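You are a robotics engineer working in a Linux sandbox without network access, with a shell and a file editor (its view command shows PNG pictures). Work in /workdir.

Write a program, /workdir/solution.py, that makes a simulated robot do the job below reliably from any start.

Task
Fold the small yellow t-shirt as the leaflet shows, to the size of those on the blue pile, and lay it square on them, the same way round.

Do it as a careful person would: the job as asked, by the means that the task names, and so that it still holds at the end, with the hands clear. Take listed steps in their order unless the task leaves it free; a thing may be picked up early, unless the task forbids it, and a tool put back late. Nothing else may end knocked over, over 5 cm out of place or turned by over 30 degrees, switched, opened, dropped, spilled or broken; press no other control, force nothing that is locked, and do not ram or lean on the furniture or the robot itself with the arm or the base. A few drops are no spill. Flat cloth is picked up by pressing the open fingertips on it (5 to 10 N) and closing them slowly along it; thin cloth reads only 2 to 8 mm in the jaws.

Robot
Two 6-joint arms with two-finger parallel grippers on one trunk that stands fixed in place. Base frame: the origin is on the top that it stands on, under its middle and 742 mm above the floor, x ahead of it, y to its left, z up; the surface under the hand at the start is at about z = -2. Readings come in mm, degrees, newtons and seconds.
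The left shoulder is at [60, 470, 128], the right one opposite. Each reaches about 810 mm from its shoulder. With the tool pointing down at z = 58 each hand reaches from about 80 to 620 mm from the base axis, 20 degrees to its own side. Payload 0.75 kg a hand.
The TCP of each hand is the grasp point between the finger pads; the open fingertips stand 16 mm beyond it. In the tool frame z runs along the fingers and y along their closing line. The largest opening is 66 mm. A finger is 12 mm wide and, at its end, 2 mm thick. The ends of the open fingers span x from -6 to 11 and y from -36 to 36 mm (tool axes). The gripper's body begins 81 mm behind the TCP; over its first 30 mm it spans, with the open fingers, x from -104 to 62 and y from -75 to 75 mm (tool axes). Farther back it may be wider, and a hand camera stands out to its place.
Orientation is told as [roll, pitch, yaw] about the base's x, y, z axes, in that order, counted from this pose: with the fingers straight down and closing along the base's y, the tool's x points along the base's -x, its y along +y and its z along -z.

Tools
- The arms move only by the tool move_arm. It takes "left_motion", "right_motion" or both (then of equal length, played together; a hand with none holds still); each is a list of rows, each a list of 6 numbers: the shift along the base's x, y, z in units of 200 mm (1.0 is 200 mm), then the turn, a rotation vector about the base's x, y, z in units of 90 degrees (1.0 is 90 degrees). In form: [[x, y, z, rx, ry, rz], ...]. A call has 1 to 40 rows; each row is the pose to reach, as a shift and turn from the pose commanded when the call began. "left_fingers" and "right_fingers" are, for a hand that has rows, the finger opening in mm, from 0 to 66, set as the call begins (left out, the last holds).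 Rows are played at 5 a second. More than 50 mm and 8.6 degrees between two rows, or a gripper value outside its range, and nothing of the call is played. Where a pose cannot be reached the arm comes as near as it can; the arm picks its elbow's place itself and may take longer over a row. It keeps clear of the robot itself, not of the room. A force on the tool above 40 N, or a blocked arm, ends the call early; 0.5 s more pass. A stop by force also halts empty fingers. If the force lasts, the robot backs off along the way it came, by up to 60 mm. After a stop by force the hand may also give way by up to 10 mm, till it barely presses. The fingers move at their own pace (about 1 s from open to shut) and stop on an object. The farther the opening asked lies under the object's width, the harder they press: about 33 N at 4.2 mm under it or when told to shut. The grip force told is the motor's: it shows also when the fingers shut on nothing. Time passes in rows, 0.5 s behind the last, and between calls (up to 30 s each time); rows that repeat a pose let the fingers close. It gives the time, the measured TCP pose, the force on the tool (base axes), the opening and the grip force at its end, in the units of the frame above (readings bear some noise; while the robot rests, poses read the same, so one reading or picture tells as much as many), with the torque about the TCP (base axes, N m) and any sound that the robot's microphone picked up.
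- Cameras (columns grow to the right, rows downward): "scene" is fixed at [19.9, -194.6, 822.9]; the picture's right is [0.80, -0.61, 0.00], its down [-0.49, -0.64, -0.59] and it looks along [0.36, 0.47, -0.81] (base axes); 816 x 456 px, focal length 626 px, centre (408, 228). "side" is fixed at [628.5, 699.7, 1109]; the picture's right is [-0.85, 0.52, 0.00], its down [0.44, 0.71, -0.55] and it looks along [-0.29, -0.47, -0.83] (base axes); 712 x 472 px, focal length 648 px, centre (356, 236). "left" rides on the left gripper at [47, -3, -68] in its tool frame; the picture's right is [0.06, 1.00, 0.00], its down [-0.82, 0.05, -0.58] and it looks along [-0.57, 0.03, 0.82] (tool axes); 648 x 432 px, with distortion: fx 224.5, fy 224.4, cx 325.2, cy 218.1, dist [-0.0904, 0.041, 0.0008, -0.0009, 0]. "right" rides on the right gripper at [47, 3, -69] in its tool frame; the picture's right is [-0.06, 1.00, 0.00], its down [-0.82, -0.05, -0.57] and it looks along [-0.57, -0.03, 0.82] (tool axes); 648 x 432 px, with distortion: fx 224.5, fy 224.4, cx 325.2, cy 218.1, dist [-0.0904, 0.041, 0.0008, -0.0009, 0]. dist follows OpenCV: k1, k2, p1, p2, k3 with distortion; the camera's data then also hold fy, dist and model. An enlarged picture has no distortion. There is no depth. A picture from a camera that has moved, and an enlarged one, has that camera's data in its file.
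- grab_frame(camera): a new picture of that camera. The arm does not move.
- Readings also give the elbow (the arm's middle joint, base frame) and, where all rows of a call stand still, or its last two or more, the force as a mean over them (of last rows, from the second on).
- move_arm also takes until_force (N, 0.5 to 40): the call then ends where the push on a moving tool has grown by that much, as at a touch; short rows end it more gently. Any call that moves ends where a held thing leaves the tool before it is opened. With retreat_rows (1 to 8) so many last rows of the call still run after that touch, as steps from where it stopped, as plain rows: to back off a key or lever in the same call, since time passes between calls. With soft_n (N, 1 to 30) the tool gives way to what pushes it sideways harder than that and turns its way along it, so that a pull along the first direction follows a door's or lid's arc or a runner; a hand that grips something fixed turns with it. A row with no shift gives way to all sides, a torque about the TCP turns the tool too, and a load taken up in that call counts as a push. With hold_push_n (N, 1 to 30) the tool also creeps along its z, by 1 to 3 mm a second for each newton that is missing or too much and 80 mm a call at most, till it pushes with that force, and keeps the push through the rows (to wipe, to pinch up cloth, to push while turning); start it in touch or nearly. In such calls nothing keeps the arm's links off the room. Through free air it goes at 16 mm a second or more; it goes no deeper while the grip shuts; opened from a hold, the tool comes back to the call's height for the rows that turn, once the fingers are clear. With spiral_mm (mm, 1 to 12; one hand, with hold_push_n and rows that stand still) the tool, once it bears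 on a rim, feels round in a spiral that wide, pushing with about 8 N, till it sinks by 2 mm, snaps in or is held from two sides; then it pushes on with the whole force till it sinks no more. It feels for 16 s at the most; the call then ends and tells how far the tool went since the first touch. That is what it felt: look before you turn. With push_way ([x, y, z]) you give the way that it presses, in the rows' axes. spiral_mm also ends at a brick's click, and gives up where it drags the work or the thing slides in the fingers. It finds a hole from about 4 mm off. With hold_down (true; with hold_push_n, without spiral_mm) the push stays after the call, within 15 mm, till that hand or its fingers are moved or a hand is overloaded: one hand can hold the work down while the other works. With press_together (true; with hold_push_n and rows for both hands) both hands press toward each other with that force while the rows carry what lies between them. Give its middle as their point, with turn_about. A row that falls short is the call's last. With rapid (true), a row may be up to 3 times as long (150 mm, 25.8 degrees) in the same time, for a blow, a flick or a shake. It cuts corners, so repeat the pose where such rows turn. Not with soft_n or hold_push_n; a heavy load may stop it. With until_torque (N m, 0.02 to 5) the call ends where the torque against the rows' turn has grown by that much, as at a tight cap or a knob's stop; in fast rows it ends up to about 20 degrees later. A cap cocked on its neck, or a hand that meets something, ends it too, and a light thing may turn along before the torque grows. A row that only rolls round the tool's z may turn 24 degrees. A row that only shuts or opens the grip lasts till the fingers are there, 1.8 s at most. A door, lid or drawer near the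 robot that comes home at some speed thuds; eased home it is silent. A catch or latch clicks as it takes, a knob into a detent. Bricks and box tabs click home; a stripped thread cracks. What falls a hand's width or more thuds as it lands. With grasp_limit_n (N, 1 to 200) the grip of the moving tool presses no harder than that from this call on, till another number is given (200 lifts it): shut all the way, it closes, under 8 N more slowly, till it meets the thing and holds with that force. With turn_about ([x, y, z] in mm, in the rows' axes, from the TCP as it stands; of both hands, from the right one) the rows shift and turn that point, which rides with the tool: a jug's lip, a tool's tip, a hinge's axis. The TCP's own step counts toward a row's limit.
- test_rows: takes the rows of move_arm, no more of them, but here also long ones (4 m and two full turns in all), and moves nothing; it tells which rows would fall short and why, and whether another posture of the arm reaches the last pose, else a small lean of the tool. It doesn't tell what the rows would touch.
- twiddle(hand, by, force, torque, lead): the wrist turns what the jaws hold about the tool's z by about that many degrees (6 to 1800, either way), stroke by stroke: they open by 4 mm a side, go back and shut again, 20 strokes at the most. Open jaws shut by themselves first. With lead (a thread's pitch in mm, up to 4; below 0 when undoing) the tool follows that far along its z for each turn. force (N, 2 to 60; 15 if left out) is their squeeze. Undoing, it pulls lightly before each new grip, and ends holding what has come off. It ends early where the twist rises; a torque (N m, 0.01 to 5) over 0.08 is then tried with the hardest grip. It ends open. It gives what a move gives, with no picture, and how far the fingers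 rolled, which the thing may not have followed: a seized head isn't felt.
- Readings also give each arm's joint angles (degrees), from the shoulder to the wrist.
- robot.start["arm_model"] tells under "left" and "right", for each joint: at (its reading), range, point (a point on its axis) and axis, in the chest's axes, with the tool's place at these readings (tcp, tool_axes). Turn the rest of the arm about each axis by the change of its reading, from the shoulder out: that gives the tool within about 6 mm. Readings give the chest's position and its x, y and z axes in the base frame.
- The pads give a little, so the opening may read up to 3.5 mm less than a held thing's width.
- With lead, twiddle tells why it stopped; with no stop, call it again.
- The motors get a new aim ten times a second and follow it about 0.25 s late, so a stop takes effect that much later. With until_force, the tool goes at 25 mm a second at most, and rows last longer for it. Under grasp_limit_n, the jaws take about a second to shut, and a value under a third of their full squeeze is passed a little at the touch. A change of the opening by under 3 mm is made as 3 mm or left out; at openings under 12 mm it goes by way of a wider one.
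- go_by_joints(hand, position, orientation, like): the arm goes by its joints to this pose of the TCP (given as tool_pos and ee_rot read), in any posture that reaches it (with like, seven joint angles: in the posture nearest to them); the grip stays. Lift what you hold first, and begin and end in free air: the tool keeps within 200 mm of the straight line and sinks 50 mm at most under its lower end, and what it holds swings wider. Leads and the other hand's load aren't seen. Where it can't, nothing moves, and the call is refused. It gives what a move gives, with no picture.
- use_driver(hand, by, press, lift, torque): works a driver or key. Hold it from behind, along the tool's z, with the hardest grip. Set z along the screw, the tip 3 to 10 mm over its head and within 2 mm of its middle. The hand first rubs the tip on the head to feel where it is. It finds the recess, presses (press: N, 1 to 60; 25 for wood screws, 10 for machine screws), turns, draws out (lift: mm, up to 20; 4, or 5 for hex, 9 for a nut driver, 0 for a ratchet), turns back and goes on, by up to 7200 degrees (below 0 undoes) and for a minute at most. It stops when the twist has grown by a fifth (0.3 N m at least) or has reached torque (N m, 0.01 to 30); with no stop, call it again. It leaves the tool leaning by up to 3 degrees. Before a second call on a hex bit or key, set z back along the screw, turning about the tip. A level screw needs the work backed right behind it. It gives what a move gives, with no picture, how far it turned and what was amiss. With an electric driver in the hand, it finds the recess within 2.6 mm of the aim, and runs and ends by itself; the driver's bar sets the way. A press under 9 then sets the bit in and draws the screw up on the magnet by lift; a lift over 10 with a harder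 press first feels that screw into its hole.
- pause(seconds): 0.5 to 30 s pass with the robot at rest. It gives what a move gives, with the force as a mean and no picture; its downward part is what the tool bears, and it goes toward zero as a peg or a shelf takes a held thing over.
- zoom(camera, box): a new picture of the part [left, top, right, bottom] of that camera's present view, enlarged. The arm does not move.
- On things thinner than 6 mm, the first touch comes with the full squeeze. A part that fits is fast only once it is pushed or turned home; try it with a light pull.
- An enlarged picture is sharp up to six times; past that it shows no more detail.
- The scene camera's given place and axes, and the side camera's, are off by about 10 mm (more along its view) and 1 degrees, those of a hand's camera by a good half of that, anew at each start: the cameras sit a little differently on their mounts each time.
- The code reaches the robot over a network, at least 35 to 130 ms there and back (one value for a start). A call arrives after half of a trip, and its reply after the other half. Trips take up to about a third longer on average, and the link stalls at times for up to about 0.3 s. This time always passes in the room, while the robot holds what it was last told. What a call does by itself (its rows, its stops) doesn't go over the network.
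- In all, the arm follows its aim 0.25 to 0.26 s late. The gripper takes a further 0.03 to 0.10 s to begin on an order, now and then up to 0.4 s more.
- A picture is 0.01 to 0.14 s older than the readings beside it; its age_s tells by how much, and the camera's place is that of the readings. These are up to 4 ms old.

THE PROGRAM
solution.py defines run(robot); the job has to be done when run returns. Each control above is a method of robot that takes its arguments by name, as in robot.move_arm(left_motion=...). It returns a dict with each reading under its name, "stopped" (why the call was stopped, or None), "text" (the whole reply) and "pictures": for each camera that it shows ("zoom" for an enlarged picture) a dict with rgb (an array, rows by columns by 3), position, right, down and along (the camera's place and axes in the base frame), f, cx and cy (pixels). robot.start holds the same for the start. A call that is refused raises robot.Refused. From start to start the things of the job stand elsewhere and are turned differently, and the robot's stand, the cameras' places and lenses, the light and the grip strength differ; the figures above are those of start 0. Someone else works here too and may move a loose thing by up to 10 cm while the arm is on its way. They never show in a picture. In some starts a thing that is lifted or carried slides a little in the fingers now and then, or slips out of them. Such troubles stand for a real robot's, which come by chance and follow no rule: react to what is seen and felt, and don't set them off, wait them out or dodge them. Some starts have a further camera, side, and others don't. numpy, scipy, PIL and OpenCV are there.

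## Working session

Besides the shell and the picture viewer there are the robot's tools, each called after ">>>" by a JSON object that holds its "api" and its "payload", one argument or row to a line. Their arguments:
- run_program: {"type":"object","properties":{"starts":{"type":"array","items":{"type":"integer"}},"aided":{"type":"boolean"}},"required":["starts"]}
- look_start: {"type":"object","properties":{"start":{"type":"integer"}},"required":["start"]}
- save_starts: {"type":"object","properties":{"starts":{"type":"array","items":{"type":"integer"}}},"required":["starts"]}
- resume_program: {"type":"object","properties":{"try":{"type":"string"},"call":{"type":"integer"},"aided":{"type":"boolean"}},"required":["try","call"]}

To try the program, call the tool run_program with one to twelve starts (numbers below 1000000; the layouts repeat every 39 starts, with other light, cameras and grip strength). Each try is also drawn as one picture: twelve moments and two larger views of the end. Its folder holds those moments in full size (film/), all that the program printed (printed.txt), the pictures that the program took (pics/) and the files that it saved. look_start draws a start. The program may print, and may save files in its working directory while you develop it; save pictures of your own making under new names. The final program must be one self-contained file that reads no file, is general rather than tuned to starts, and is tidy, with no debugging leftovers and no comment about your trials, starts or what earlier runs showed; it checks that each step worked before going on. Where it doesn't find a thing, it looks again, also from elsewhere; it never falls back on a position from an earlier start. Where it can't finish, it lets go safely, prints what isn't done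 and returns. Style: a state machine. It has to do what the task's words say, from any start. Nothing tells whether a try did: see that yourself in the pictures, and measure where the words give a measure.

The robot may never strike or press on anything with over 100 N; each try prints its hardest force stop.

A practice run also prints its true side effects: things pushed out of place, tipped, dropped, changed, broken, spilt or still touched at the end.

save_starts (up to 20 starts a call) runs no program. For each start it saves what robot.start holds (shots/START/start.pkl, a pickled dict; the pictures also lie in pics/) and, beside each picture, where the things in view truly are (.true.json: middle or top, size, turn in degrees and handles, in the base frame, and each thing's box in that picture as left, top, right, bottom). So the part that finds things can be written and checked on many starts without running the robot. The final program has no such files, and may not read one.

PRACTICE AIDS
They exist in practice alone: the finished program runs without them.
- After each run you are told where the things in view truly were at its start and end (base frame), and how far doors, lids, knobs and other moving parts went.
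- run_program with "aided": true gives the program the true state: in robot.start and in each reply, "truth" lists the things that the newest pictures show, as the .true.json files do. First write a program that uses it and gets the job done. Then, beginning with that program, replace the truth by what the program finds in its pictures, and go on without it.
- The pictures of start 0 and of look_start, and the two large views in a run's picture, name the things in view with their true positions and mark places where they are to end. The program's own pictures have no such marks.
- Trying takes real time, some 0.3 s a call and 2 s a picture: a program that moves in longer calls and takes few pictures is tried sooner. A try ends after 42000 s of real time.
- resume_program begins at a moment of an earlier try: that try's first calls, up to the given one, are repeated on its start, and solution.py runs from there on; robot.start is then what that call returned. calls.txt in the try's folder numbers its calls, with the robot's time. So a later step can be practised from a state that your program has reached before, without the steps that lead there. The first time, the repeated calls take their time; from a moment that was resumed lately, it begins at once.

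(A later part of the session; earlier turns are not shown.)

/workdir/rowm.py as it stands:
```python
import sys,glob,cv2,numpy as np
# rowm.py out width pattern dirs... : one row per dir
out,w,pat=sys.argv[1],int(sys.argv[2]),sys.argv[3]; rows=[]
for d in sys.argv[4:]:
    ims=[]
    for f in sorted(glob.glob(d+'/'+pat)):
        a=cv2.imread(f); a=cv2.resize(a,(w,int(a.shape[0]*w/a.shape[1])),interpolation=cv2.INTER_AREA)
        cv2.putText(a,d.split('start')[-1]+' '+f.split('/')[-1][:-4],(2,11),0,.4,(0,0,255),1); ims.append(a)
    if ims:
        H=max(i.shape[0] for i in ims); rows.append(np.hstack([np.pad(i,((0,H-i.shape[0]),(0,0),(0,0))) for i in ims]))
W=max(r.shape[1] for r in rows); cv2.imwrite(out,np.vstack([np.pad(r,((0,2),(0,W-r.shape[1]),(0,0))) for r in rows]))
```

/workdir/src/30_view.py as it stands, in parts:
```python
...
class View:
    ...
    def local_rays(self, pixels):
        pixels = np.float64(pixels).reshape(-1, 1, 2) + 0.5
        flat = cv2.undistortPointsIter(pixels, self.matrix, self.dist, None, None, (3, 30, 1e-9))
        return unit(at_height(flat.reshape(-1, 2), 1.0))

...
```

View /workdir/v/a.png

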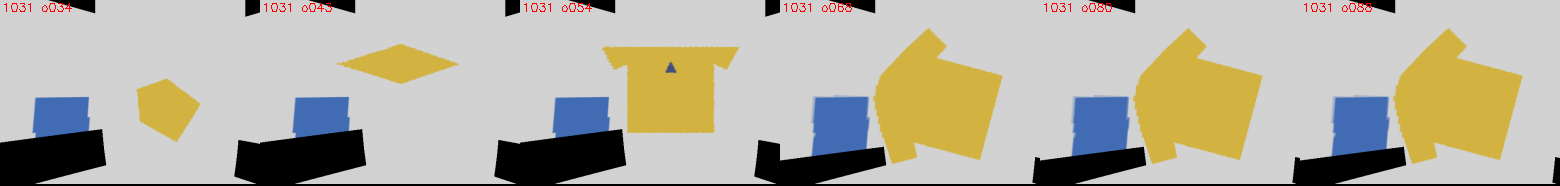

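>>> {"api": "run_program", "payload": {
  "starts": [1015,1020,1025,1033,1036,1050,1019,1024,1037,1035,1031,1051],
  "aided": true
}}

```text
start 1015: the program ran to its end; ended at 247 s after 182 calls; force stops 0; side effects: none; picture: runs/010_start1015/film.png
truly, at the start (base frame, mm): small yellow t-shirt middle [271.0, 56.0, 17.0], its own corners (two of the hem, then the upper outer ends) [[223.0, 28.0, -2.0], [275.0, 63.0, -4.0], [311.0, -2.0, -4.0], [215.0, 166.0, -4.0]], the middle of its top edge [313.0, 96.0, -3.0], 22% lying open; leaflet middle [564.0, -31.0, 127.0], turned -97.0 degrees; folded blue t-shirt middle [107.0, -246.0, 26.0], turned -86.0 degrees; folded blue t-shirt middle [106.0, -257.0, 5.0], turned -89.0 degrees
truly, at the end (base frame, mm): small yellow t-shirt middle [327.0, 37.0, 2.0], its own corners (two of the hem, then the upper outer ends) [[226.0, 19.0, 9.0], [372.0, -197.0, 10.0], [123.0, -8.0, 2.0], [446.0, 263.0, 11.0]], the middle of its top edge [246.0, 180.0, -3.0], 61% lying open; folded blue t-shirt middle [107.0, -246.0, 26.0], turned -86.0 degrees; folded blue t-shirt middle [106.0, -257.0, 5.0], turned -89.0 degrees
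spread: the pinch caught nothing
spread: the pinch caught nothing
spread: the pinch caught nothing
spread: the pinch caught nothing
spread: the pinch caught nothing
spread: the pinch caught nothing
spread: the pinch caught nothing
spread: the pinch caught nothing
spread: the pinch caught nothing
spread: the pinch caught nothing

start 1020: the program ran to its end; ended at 242 s after 160 calls; force stops 0; side effects: kid pile was pushed out of place; picture: runs/010_start1020/film.png
truly, at the start (base frame, mm): small yellow t-shirt middle [264.0, 90.0, 21.0], its own corners (two of the hem, then the upper outer ends) [[218.0, 59.0, 3.0], [267.0, 97.0, 1.0], [307.0, 35.0, 1.0], [201.0, 196.0, 1.0]], the middle of its top edge [303.0, 133.0, 1.0], 22% lying open; folded blue t-shirt middle [263.0, -234.0, 31.0], turned -97.0 degrees; folded blue t-shirt middle [261.0, -248.0, 10.0], turned -100.0 degrees; leaflet middle [611.0, 93.0, 132.0], turned -101.0 degrees
truly, at the end (base frame, mm): small yellow t-shirt middle [257.0, 79.0, 14.0], its own corners (two of the hem, then the upper outer ends) [[436.0, 187.0, 8.0], [374.0, -33.0, 14.0], [153.0, 112.0, 30.0], [176.0, 60.0, 17.0]], the middle of its top edge [108.0, 72.0, 2.0], 40% lying open; folded blue t-shirt middle [329.0, -223.0, 31.0], turned -106.0 degrees; folded blue t-shirt middle [236.0, -252.0, 10.0], turned -104.0 degrees

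start 1025: the program ran to its end; ended at 280 s after 195 calls; force stops 1, the hardest at 46 N; side effects: none; picture: runs/010_start1025/film.png
truly, at the start (base frame, mm): small yellow t-shirt middle [325.0, 40.0, 16.0], its own corners (two of the hem, then the upper outer ends) [[272.0, 23.0, -3.0], [330.0, 45.0, -4.0], [350.0, -26.0, -5.0], [296.0, 160.0, -4.0]], the middle of its top edge [375.0, 69.0, -4.0], 22% lying open; folded blue t-shirt middle [206.0, -255.0, 25.0], turned -80.0 degrees; folded blue t-shirt middle [208.0, -257.0, 4.0], turned -82.0 degrees; leaflet middle [609.0, -68.0, 127.0], turned -74.0 degrees
truly, at the end (base frame, mm): small yellow t-shirt middle [220.0, 76.0, -2.0], its own corners (two of the hem, then the upper outer ends) [[-46.0, 151.0, -4.0], [191.0, 342.0, 1.0], [408.0, 117.0, -5.0], [98.0, -157.0, 5.0]], the middle of its top edge [344.0, -77.0, -4.0], 96% lying open; folded blue t-shirt middle [206.0, -255.0, 25.0], turned -80.0 degrees; folded blue t-shirt middle [208.0, -257.0, 4.0], turned -82.0 degrees
spread: the pinch caught nothing
spread: stopped in row 1 (left hand): the force on the tool passed i
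lay_by_hem: the pinch caught nothing
lay_by_hem: the pinch caught nothing
lay_by_hem: the pinch caught nothing

start 1033: the program ran to its end; ended at 239 s after 200 calls; force stops 1, the hardest at 44 N; side effects: none; picture: runs/010_start1033/film.png
truly, at the start (base frame, mm): small yellow t-shirt middle [188.0, 23.0, 20.0], its own corners (two of the hem, then the upper outer ends) [[147.0, -14.0, 1.0], [190.0, 30.0, 0.0], [238.0, -26.0, -1.0], [112.0, 120.0, 0.0]], the middle of its top edge [221.0, 71.0, 0.0], 22% lying open; folded blue t-shirt middle [240.0, -256.0, 29.0], turned -93.0 degrees; folded blue t-shirt middle [242.0, -263.0, 8.0], turned -95.0 degrees; leaflet middle [582.0, -81.0, 131.0], turned -90.0 degrees
truly, at the end (base frame, mm): small yellow t-shirt middle [215.0, 56.0, 3.0], its own corners (two of the hem, then the upper outer ends) [[416.0, 211.0, 0.0], [406.0, -89.0, 6.0], [99.0, -182.0, 13.0], [136.0, 302.0, 13.0]], the middle of its top edge [181.0, 53.0, 4.0], 75% lying open; folded blue t-shirt middle [241.0, -260.0, 29.0], turned -93.0 degrees; folded blue t-shirt middle [240.0, -267.0, 8.0], turned -96.0 degrees
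spread: stopped in row 1 (left hand): the force on the tool passed i
spread: the pinch caught nothing
lay_by_hem: the pinch caught nothing
lay_by_hem: the pinch caught nothing
lay_by_hem: the pinch caught nothing
lay_by_hem: the pinch caught nothing
lay_by_hem: the pinch caught nothing
lay_by_hem: the pinch caught nothing
lay_by_hem: the pinch caught nothing

start 1036: the program ran to its end; ended at 305 s after 208 calls; force stops 0; side effects: none; picture: runs/010_start1036/film.png
truly, at the start (base frame, mm): small yellow t-shirt middle [285.0, -15.0, 14.0], its own corners (two of the hem, then the upper outer ends) [[230.0, -24.0, -4.0], [291.0, -11.0, -6.0], [300.0, -84.0, -6.0], [273.0, 107.0, -6.0]], the middle of its top edge [339.0, 7.0, -5.0], 22% lying open; folded blue t-shirt middle [173.0, -243.0, 24.0], turned -121.0 degrees; folded blue t-shirt middle [166.0, -244.0, 3.0], turned -123.0 degrees; leaflet middle [575.0, -11.0, 125.0], turned -114.0 degrees
truly, at the end (base frame, mm): small yellow t-shirt middle [286.0, 3.0, 5.0], its own corners (two of the hem, then the upper outer ends) [[433.0, 151.0, 9.0], [459.0, -33.0, 5.0], [229.0, -168.0, 17.0], [219.0, 100.0, -3.0]], the middle of its top edge [146.0, 28.0, -6.0], 53% lying open; folded blue t-shirt middle [173.0, -243.0, 24.0], turned -121.0 degrees; folded blue t-shirt middle [166.0, -244.0, 3.0], turned -123.0 degrees
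string_out: left hand out of reach, approached as far as the arm can: ro
string_out: left hand out of reach, approached as far as the arm can: ro

start 1050: the program ran to its end; ended at 430 s after 291 calls; force stops 0; side effects: none; picture: runs/010_start1050/film.png
truly, at the start (base frame, mm): small yellow t-shirt middle [295.0, 64.0, 17.0], its own corners (two of the hem, then the upper outer ends) [[240.0, 65.0, -2.0], [301.0, 67.0, -3.0], [298.0, -6.0, -4.0], [306.0, 186.0, -3.0]], the middle of its top edge [352.0, 75.0, -3.0], 22% lying open; folded blue t-shirt middle [197.0, -262.0, 26.0], turned -93.0 degrees; leaflet middle [585.0, 33.0, 128.0], turned -111.0 degrees; folded blue t-shirt middle [195.0, -272.0, 5.0], turned -96.0 degrees
truly, at the end (base frame, mm): small yellow t-shirt middle [398.0, 83.0, 14.0], its own corners (two of the hem, then the upper outer ends) [[312.0, 311.0, -3.0], [361.0, 49.0, 11.0], [411.0, -103.0, 3.0], [401.0, 69.0, -4.0]], the middle of its top edge [374.0, -32.0, 4.0], 27% lying open; folded blue t-shirt middle [194.0, -260.0, 26.0], turned -91.0 degrees; folded blue t-shirt middle [195.0, -272.0, 5.0], turned -96.0 degrees
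finish: left hand out of reach, approached as far as the arm can: ro

start 1019: the program ran to its end; ended at 382 s after 274 calls; force stops 1, the hardest at 47 N; side effects: none; picture: runs/010_start1019/film.png
truly, at the start (base frame, mm): small yellow t-shirt middle [162.0, 88.0, 19.0], its own corners (two of the hem, then the upper outer ends) [[106.0, 91.0, 0.0], [168.0, 91.0, -1.0], [162.0, 18.0, -2.0], [176.0, 210.0, -1.0]], the middle of its top edge [219.0, 98.0, -1.0], 22% lying open; leaflet middle [495.0, 136.0, 130.0], turned -103.0 degrees; folded blue t-shirt middle [-6.0, -202.0, 28.0], turned -102.0 degrees; folded blue t-shirt middle [-10.0, -217.0, 7.0], turned -105.0 degrees
truly, at the end (base frame, mm): small yellow t-shirt middle [233.0, 11.0, 5.0], its own corners (two of the hem, then the upper outer ends) [[405.0, 190.0, 1.0], [428.0, -69.0, -1.0], [152.0, -245.0, 6.0], [115.0, 241.0, -2.0]], the middle of its top edge [229.0, 10.0, 3.0], 64% lying open; leaflet middle [496.0, 144.0, 130.0], turned -103.0 degrees; folded blue t-shirt middle [-6.0, -202.0, 28.0], turned -102.0 degrees

start 1024: the program ran to its end; ended at 265 s after 194 calls; force stops 0; side effects: none; picture: runs/010_start1024/film.png
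truly, at the start (base frame, mm): small yellow t-shirt middle [186.0, 46.0, 19.0], its own corners (two of the hem, then the upper outer ends) [[131.0, 35.0, 1.0], [191.0, 51.0, -1.0], [204.0, -22.0, -1.0], [169.0, 168.0, -1.0]], the middle of its top edge [238.0, 70.0, 0.0], 22% lying open; leaflet middle [491.0, 193.0, 130.0], turned -68.0 degrees; folded blue t-shirt middle [42.0, -217.0, 29.0], turned -101.0 degrees; folded blue t-shirt middle [38.0, -226.0, 8.0], turned -104.0 degrees
truly, at the end (base frame, mm): small yellow t-shirt middle [315.0, 36.0, 10.0], its own corners (two of the hem, then the upper outer ends) [[391.0, -153.0, 12.0], [276.0, -154.0, 23.0], [294.0, 51.0, 16.0], [301.0, 139.0, 9.0]], the middle of its top edge [283.0, 213.0, -1.0], 46% lying open; leaflet middle [468.0, 224.0, 130.0], turned -68.0 degrees; folded blue t-shirt middle [42.0, -217.0, 29.0], turned -101.0 degrees; folded blue t-shirt middle [38.0, -226.0, 8.0], turned -104.0 degrees
assess: right hand out of reach, approached as far as the arm can: r

start 1037: the program ran to its end; ended at 392 s after 250 calls; force stops 0; side effects: none; picture: runs/010_start1037/film.png
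truly, at the start (base frame, mm): small yellow t-shirt middle [196.0, 37.0, 18.0], its own corners (two of the hem, then the upper outer ends) [[153.0, 1.0, 0.0], [198.0, 44.0, -2.0], [244.0, -14.0, -2.0], [123.0, 136.0, -2.0]], the middle of its top edge [231.0, 83.0, -1.0], 22% lying open; leaflet middle [446.0, 192.0, 129.0], turned -93.0 degrees; folded blue t-shirt middle [106.0, -237.0, 28.0], turned -109.0 degrees; folded blue t-shirt middle [100.0, -240.0, 7.0], turned -111.0 degrees
truly, at the end (base frame, mm): small yellow t-shirt middle [311.0, 36.0, 8.0], its own corners (two of the hem, then the upper outer ends) [[320.0, 301.0, 19.0], [205.0, 36.0, -2.0], [444.0, -139.0, 4.0], [250.0, 81.0, -2.0]], the middle of its top edge [280.0, -102.0, -1.0], 40% lying open; leaflet middle [444.0, 197.0, 129.0], turned -93.0 degrees; folded blue t-shirt middle [106.0, -237.0, 28.0], turned -109.0 degrees; folded blue t-shirt middle [100.0, -240.0, 7.0], turned -111.0 degrees
fold_sides: left hand out of reach, approached as far as the arm can: ro
assess: right hand out of reach, approached as far as the arm can: r

start 1035: the program ran to its end; ended at 283 s after 225 calls; force stops 0; side effects: none; picture: runs/010_start1035/film.png
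truly, at the start (base frame, mm): small yellow t-shirt middle [275.0, 84.0, 13.0], its own corners (two of the hem, then the upper outer ends) [[224.0, 62.0, -6.0], [279.0, 90.0, -8.0], [307.0, 21.0, -8.0], [233.0, 200.0, -8.0]], the middle of its top edge [322.0, 118.0, -7.0], 22% lying open; leaflet middle [556.0, 101.0, 123.0], turned -86.0 degrees; folded blue t-shirt middle [263.0, -245.0, 22.0], turned -99.0 degrees; folded blue t-shirt middle [260.0, -257.0, 1.0], turned -102.0 degrees
truly, at the end (base frame, mm): small yellow t-shirt middle [222.0, 65.0, -4.0], its own corners (two of the hem, then the upper outer ends) [[408.0, 231.0, -6.0], [393.0, -46.0, -8.0], [149.0, -186.0, 2.0], [104.0, 295.0, 5.0]], the middle of its top edge [211.0, 64.0, -3.0], 71% lying open; folded blue t-shirt middle [263.0, -245.0, 22.0], turned -99.0 degrees; folded blue t-shirt middle [260.0, -257.0, 1.0], turned -102.0 degrees; leaflet middle [554.0, 132.0, 123.0], turned -87.0 degrees
lay_by_hem: the pinch caught nothing
lay_by_hem: the pinch caught nothing
lay_by_hem: the pinch caught nothing
lay_by_hem: the pinch caught nothing
lay_by_hem: the pinch caught nothing
lay_by_hem: the pinch caught nothing
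lay_by_hem: the pinch caught nothing
lay_by_hem: the pinch caught nothing
lay_by_hem: the pinch caught nothing

start 1031: the program ran to its end; ended at 125 s after 94 calls; force stops 0; side effects: kid tee is still touched; picture: runs/010_start1031/film.png
truly, at the start (base frame, mm): small yellow t-shirt middle [163.0, -100.0, 17.0], its own corners (two of the hem, then the upper outer ends) [[214.0, -77.0, -2.0], [159.0, -106.0, -3.0], [131.0, -38.0, -4.0], [206.0, -216.0, -3.0]], the middle of its top edge [117.0, -135.0, -3.0], 22% lying open; folded blue t-shirt middle [99.0, 237.0, 26.0], turned 90.0 degrees; folded blue t-shirt middle [101.0, 247.0, 5.0], turned 88.0 degrees
truly, at the end (base frame, mm): small yellow t-shirt middle [248.0, -109.0, 0.0], its own corners (two of the hem, then the upper outer ends) [[-3.0, -225.0, -1.0], [48.0, 69.0, -2.0], [365.0, 95.0, 2.0], [350.0, -295.0, 17.0]], the middle of its top edge [443.0, -140.0, -3.0], 92% lying open; folded blue t-shirt middle [99.0, 237.0, 26.0], turned 90.0 degrees; folded blue t-shirt middle [101.0, 247.0, 5.0], turned 88.0 degrees

start 1051: the program ran to its end; ended at 220 s after 187 calls; force stops 2, the hardest at 50 N; side effects: kid tee is still touched; picture: runs/010_start1051/film.png
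truly, at the start (base frame, mm): small yellow t-shirt middle [172.0, -42.0, 18.0], its own corners (two of the hem, then the upper outer ends) [[227.0, -35.0, -1.0], [166.0, -46.0, -3.0], [159.0, 27.0, -3.0], [179.0, -165.0, -3.0]], the middle of its top edge [117.0, -62.0, -2.0], 22% lying open; folded blue t-shirt middle [272.0, 250.0, 27.0], turned 78.0 degrees; folded blue t-shirt middle [276.0, 261.0, 6.0], turned 75.0 degrees
truly, at the end (base frame, mm): small yellow t-shirt middle [127.0, 22.0, 3.0], its own corners (two of the hem, then the upper outer ends) [[298.0, -45.0, -2.0], [183.0, 211.0, 32.0], [232.0, 175.0, -3.0], [2.0, -226.0, 12.0]], the middle of its top edge [192.0, -71.0, -3.0], 50% lying open; folded blue t-shirt middle [303.0, 254.0, 27.0], turned 73.0 degrees; folded blue t-shirt middle [299.0, 266.0, 6.0], turned 70.0 degrees
spread: the pinch caught nothing
spread: the pinch caught nothing
spread: the pinch caught nothing
spread: the pinch caught nothing
spread: the pinch caught nothing
spread: stopped in row 1 (right hand): the force on the tool passed 
spread: the pinch caught nothing
spread: the pinch caught nothing
spread: the pinch caught nothing
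spread: stopped in row 1 (right hand): the force on the tool passed
```

```bash
cd /workdir && python3 rowm.py v/a.png 150 'o*.png' runs/010_start10{15,20,25,33,36,50,19,24,37,35,31,51}
```

```text
(no output)
```

View /workdir/v/a.png

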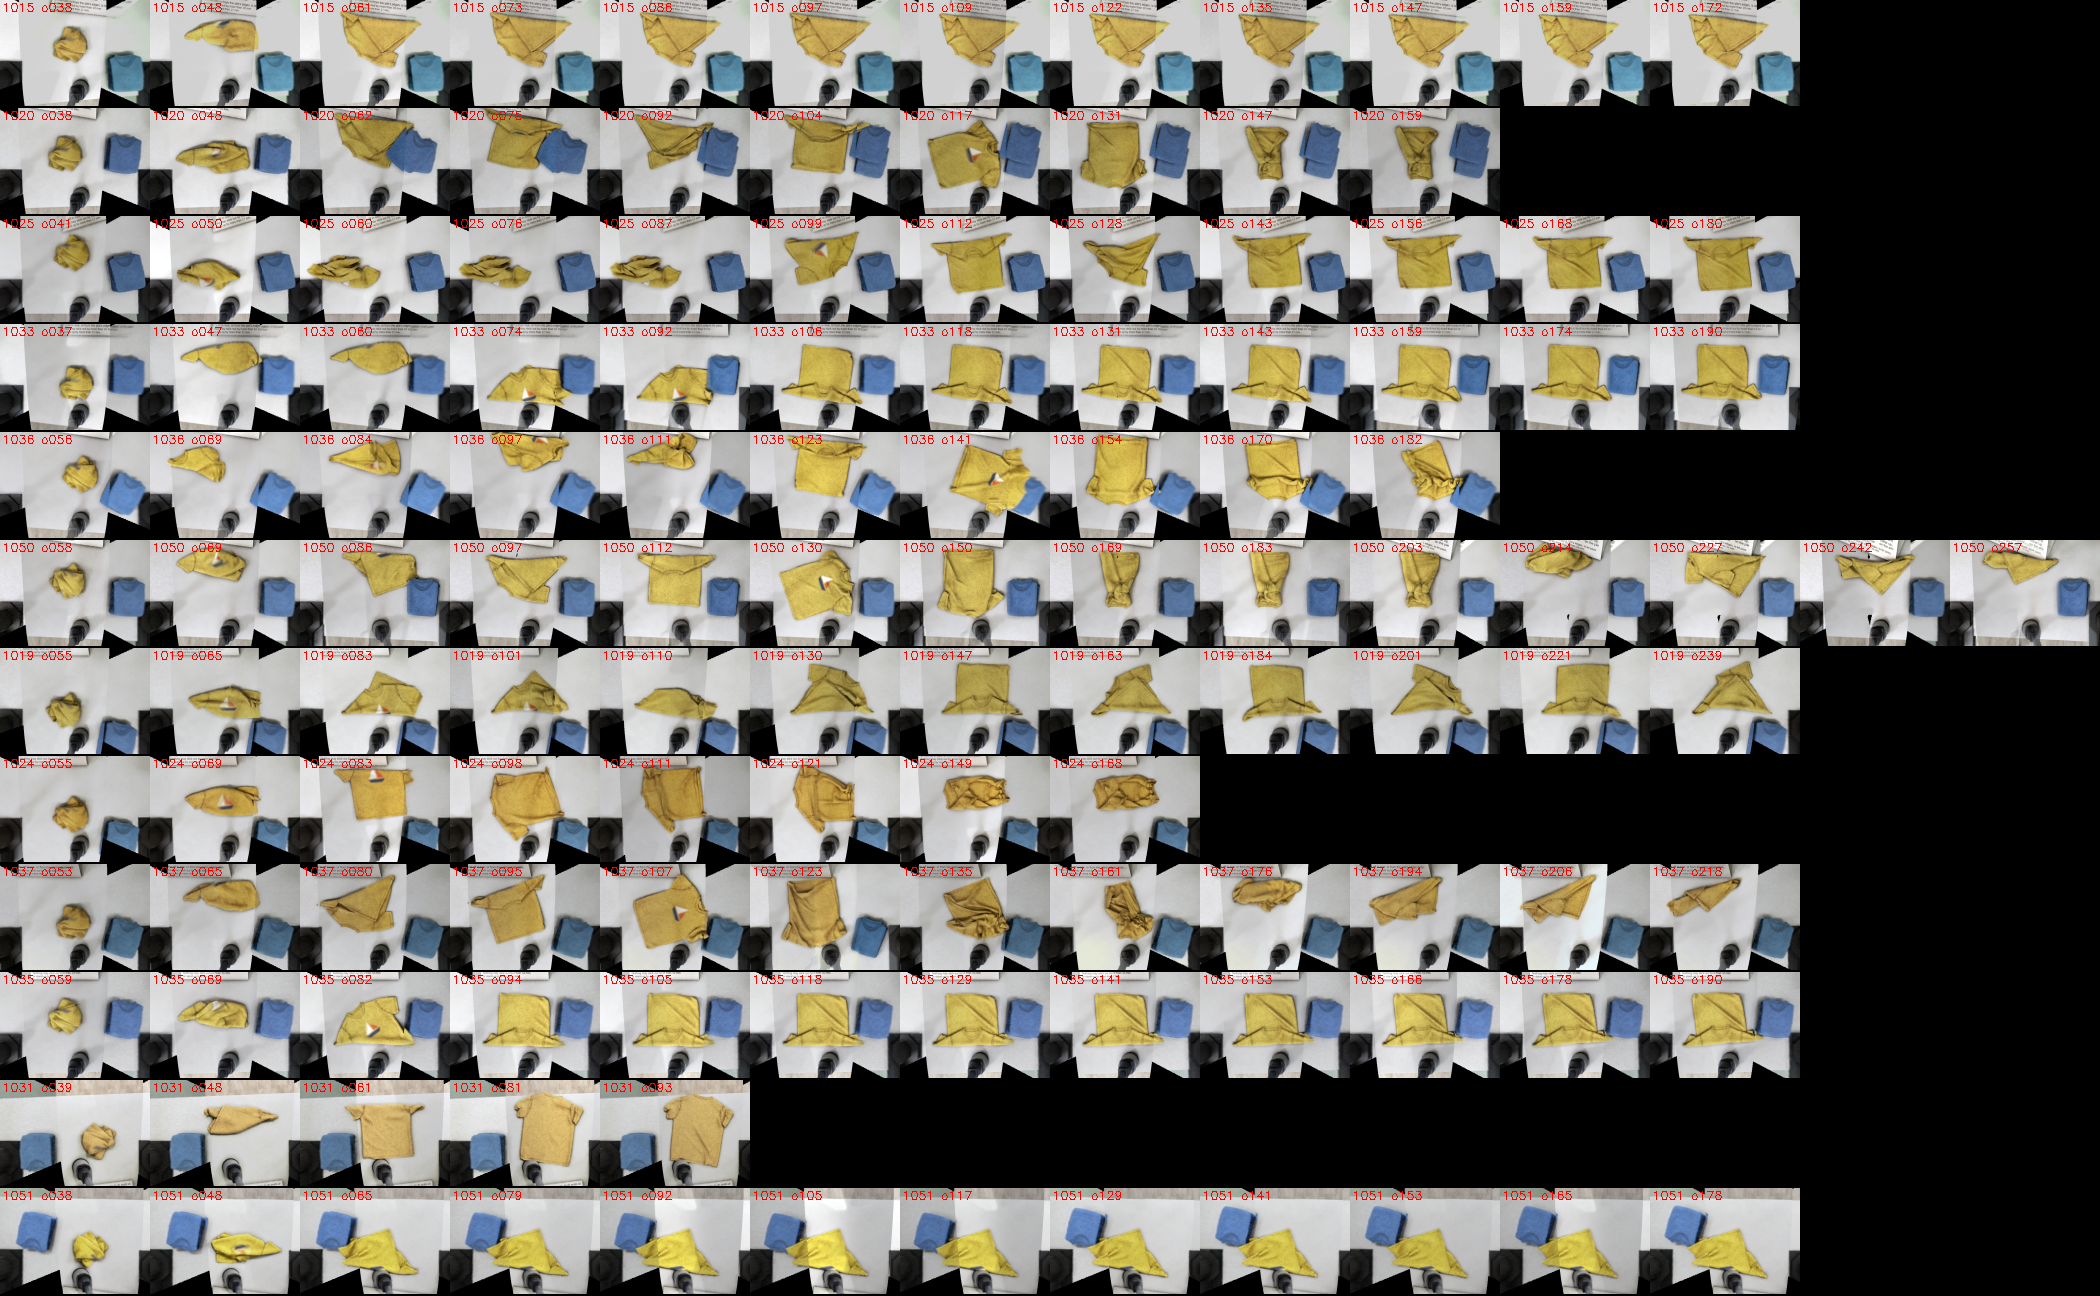

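```bash
cd /workdir && sed -n '/ROUND 3/,/ROUND 4/p' runs/010_start1015/notes.txt | cut -c1-230; sed -n '/ROUND 4/,/ROUND 5/p' runs/010_start1035/notes.txt | cut -c1-230; sed -n '/ROUND 6/,/ROUND 7/p' runs/010_start1033/notes.txt | cut -c1-230; grep -h -o "level.*pile" runs/010*/notes.txt | sed 's/np.float64//g' | uniq | cut -c1-80
```

```text
ROUND 3 area 96597 like 0.07 len [431.6 157.7] print False -> spread
#62 74.8s/470 rows 7 l:[290 196  42] F[ 0.7 -1.5  1. ] w36.0/0 r:[ 397 -241   37] F[ 0.8  0.7 -0.4] w35.6/0 
#63 76.2s/478 rows 4 l:[290 198   0] F[1.5 0.2 2.4] w36.0/0 r:[ 396 -239   -5] F[ 0.9 -0.7  1.6] w35.6/0 
#64 77.0s/491 rows 1 l:[290 198  -3] F[-0.2 -0.7  3.4] w36.0/0 r:[ 396 -239   -5] F[-4.3 -2.5 13.9] w34.9/0 
#65 77.8s/504 rows 1 l:[291 196  -3] F[-0.9  0.3  8.7] w36.0/0 
#66 83.4s/593 rows 1 l:[291 197  -3] F[ 0.3 -0.2  7.2] w3.8/8 r:[ 397 -239   -6] F[2.9 1.5 3.2] w0.0/26 
#67 85.0s/616 rows 1 l:[291 197  -3] F[-0.2 -2.   5.7] w29.3/0 r:[ 388 -238   -5] F[-9.3 -0.7 11.7] w28.4/0 
#68 86.1s/627 rows 3 l:[285 203  48] F[-0.5  0.1 -1.1] w29.7/0 r:[ 392 -241   46] F[ 0.3 -0.7 -2. ] w30.1/0 
TROUBLE spread the pinch caught nothing 
#69 86.9s/628 rows 1 l:[285 203  49] F[-0.5  0.4 -2.1] w29.7/0 r:[ 392 -241   47] F[-0.9 -0.5 -1.3] w30.1/0 
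#70 88.1s/629 rows 3 l:[287 200 113] F[-0.4  0.8 -2. ] w29.7/0 r:[ 395 -239  110] F[-0.6  0.  -2.4] w30.1/0 
#71 89.9s/631 rows 6 l:[239 239 350] F[-0.3 -0.7 -1.3] w65.7/0 r:[216 -75 350] F[-1.1 -4.3 -3.2] w66.1/0 
#72 pic left
#73 pic right
  truth own [[225, -8, 6], [387, -212, 9], [137, -58, -3], [458, 251, 10]] neck [250.0, 168.0, -3.0] open 0.63 top 26.0 {}
ROUND 4 area 95508 like 0.12 len [428.7 159.7] print False -> spread
ROUND 4 area 110106 like 0.79 len [324.3 265. ] print False -> lay_by_hem
#95 124.9s/702 rows 7 l:[413 171  34] F[-0.1 -0.5  0.9] w29.6/0 r:[ 398 -110   36] F[1.4 0.7 0.5] w30.1/0 
#96 126.3s/710 rows 4 l:[414 171  -7] F[-2.1  1.2  7.3] w29.3/0 r:[ 400 -110   -8] F[0.7 1.2 0.9] w30.1/0 
#97 127.0s/719 rows 1 r:[ 400 -110   -8] F[-0.6 -0.3 15. ] w29.4/0 
#98 132.6s/798 rows 1 l:[415 171  -7] F[-0.5  0.3  1.2] w3.4/5 r:[ 399 -111   -9] F[-2.8 -3.9 12.5] w0.0/24 
#99 133.8s/814 rows 1 l:[416 179  -7] F[-3.1  8.4 12.3] w29.0/0 r:[ 401 -117   -8] F[-5.  -9.6 13.3] w28.2/0 
#100 134.9s/823 rows 3 l:[416 175  35] F[-0.8  0.2 -1.9] w30.4/0 r:[ 402 -115   28] F[-0.2 -0.2 -2. ] w30.1/0 
TROUBLE lay_by_hem the pinch caught nothing 
#101 135.8s/824 rows 1 l:[416 176  36] F[ 0.7 -0.5 -0.7] w30.4/0 r:[ 402 -115   29] F[-0.8 -0.1 -2.1] w30.1/0 
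#102 137.0s/825 rows 3 l:[423 172 102] F[-0.3 -0.2 -0.5] w30.4/0 r:[ 409 -112   94] F[-0.4 -0.9 -1.6] w30.1/0 
#103 138.8s/826 rows 6 l:[260 224 358] F[ 1.   0.3 -1.5] w65.9/0 r:[241 -72 334] F[ 0.3 -0.2 -1.5] w65.9/0 
#104 pic left
#105 pic right
  truth own [[409, 196, -8], [367, -90, -8], [112, -200, 3], [114, 290, 5]] neck [194.0, 46.0, -3.0] open 0.73 top 19.0 {}
ROUND 5 area 110211 like 0.76 len [323.4 263. ] print False -> lay_by_hem
ROUND 6 area 113186 like 0.77 len [334.  246.6] print False -> lay_by_hem
#107 136.6s/1042 rows 7 l:[418 170  46] F[ 0.7 -1.4  1.2] w29.7/0 r:[ 382 -117   44] F[-0.2  0.8  1.4] w29.9/0 
   !! stops so far: 1, the hardest at 44 N
#108 138.0s/1049 rows 4 l:[415 169   5] F[ 1.5 -0.3  1.4] w29.7/0 r:[ 389 -116    2] F[0.7 1.7 2.3] w29.9/0 
   !! stops so far: 1, the hardest at 44 N
#109 138.8s/1059 rows 1 l:[416 168   1] F[-0.5 -0.7  4.5] w29.7/0 r:[ 389 -117   -2] F[0.7 0.7 2.8] w30.1/0 
   !! stops so far: 1, the hardest at 44 N
#110 139.7s/1070 rows 1 l:[417 167   1] F[0.  0.8 7.4] w29.7/0 r:[ 389 -116   -2] F[-2.7 -2.4  7.6] w30.6/1 
   !! stops so far: 1, the hardest at 44 N
#111 141.1s/1090 rows 1 l:[416 165   1] F[ 1.3 -3.1 11.6] w2.2/33 r:[ 391 -120   -2] F[ 0.  -1.5  7.1] w0.0/23 
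   !! stops so far: 1, the hardest at 44 N
#112 142.3s/1108 rows 1 l:[417 167   1] F[0.6 0.8 6.3] w29.9/0 r:[ 389 -117   -2] F[-0.8  0.1  2.9] w29.7/0 
   !! stops so far: 1, the hardest at 44 N
#113 143.5s/1125 rows 3 l:[411 171  42] F[-1.2  1.2 -2.2] w30.1/0 r:[ 385 -121   41] F[-0.1 -1.  -2. ] w29.9/0 
   !! stops so far: 1, the hardest at 44 N
TROUBLE lay_by_hem the pinch caught nothing 
#114 144.4s/1125 rows 1 l:[411 171  42] F[-0.8  0.6 -1.4] w30.1/0 r:[ 384 -121   41] F[ 0.3 -0.3 -1.3] w29.9/0 
   !! stops so far: 1, the hardest at 44 N
#115 145.6s/1127 rows 3 l:[414 168 107] F[-1.  -0.1 -2.4] w30.1/0 r:[ 387 -117  104] F[ 0.3 -1.2 -1.3] w29.9/0 
   !! stops so far: 1, the hardest at 44 N
#116 147.4s/1129 rows 6 l:[268 216 348] F[ 0.1  0.5 -2.3] w66.0/0 r:[241 -76 343] F[-0.6 -0.9 -1.8] w66.0/0 
   !! stops so far: 1, the hardest at 44 N
#117 pic left
#118 pic right
  truth own [[417, 176, 0], [365, -119, 0], [72, -186, 13], [139, 299, 13]] neck [169.0, 44.0, 6.0] open 0.75 top 26.0 {}
ROUND 7 area 113260 like 0.8 len [335.8 244.8] print False -> lay_by_hem
level {'left': (-4.072263517315321), 'right': (-4.192514617293028)} pile
level {'left': (-3.8147311060807), 'right': (-3.223769702066136)} pile
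level {'left': (-1.6947910459603008), 'right': (-0.6362407999290269)} pile
level {'left': (-2.457174501779491), 'right': (-3.0869910532902054)} pile
level {'left': (-7.087868352228696), 'right': (-8.032774843501556)} pile
level {'left': (-5.278490690267972), 'right': (-4.593745665775316)} pile
level {'left': (-1.0433922664883255), 'right': (-0.6107968208162333)} pile
level {'left': (-14.402417022487299), 'right': (-10.83470251152221)} pile
level {'left': (-9.038151557987845), 'right': (-8.026372727022505)} pile
level {'left': (-3.8596850009873833), 'right': (-1.3441446879361933)} pile
level {'left': (-5.007942153557991), 'right': (-4.799832699429061)} pile
level {'left': (-8.053402903197195), 'right': (-4.381159562412762)} pile
```

```bash
cd /workdir && cat mont.py; python3 -c "
from mont import mont
import cv2
fs=['1020/o131','1020/o147','1036/o154','1036/o170','1036/o182','1050/o150','1050/o169','1024/o098','1024/o111','1024/o121','1024/o149','1037/o123','1037/o135','1031/o081','1031/o093','1035/o094']
import numpy as np
ims=[]
for f in fs:
    a=cv2.imread('runs/010_start'+f+'.png'); a=cv2.resize(a,None,fx=.78,fy=.78,interpolation=cv2.INTER_AREA); cv2.putText(a,f,(2,14),0,.5,(0,0,255),1); ims.append(a)
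cv2.imwrite('v/a.png',np.vstack([np.hstack(ims[i:i+4]) for i in range(0,16,4)]))
"
```

```text
import cv2,numpy as np,sys
def mont(ims,cols,w=400,labels=None):
    out=[]
    h=max(int(i.shape[0]*w/i.shape[1]) for i in ims)
    for k,i in enumerate(ims):
        j=cv2.resize(i,(w,int(i.shape[0]*w/i.shape[1])),interpolation=cv2.INTER_AREA)
        if j.ndim==2: j=cv2.cvtColor(j,cv2.COLOR_GRAY2BGR)
        c=np.zeros((h,w,3),np.uint8); c[:j.shape[0]]=j
        if labels: cv2.putText(c,str(labels[k]),(4,16),0,0.5,(0,0,255),2)
        out.append(c)
    while len(out)%cols: out.append(out[0]*0)
    return np.vstack([np.hstack(out[i:i+cols]) for i in range(0,len(out),cols)])
if __name__=='__main__':
    o,cols,w=sys.argv[1],int(sys.argv[2]),int(sys.argv[3])
    fs=sys.argv[4:]
    cv2.imwrite(o,mont([cv2.imread(f) for f in fs],cols,w,[f[-28:] for f in fs]))
```

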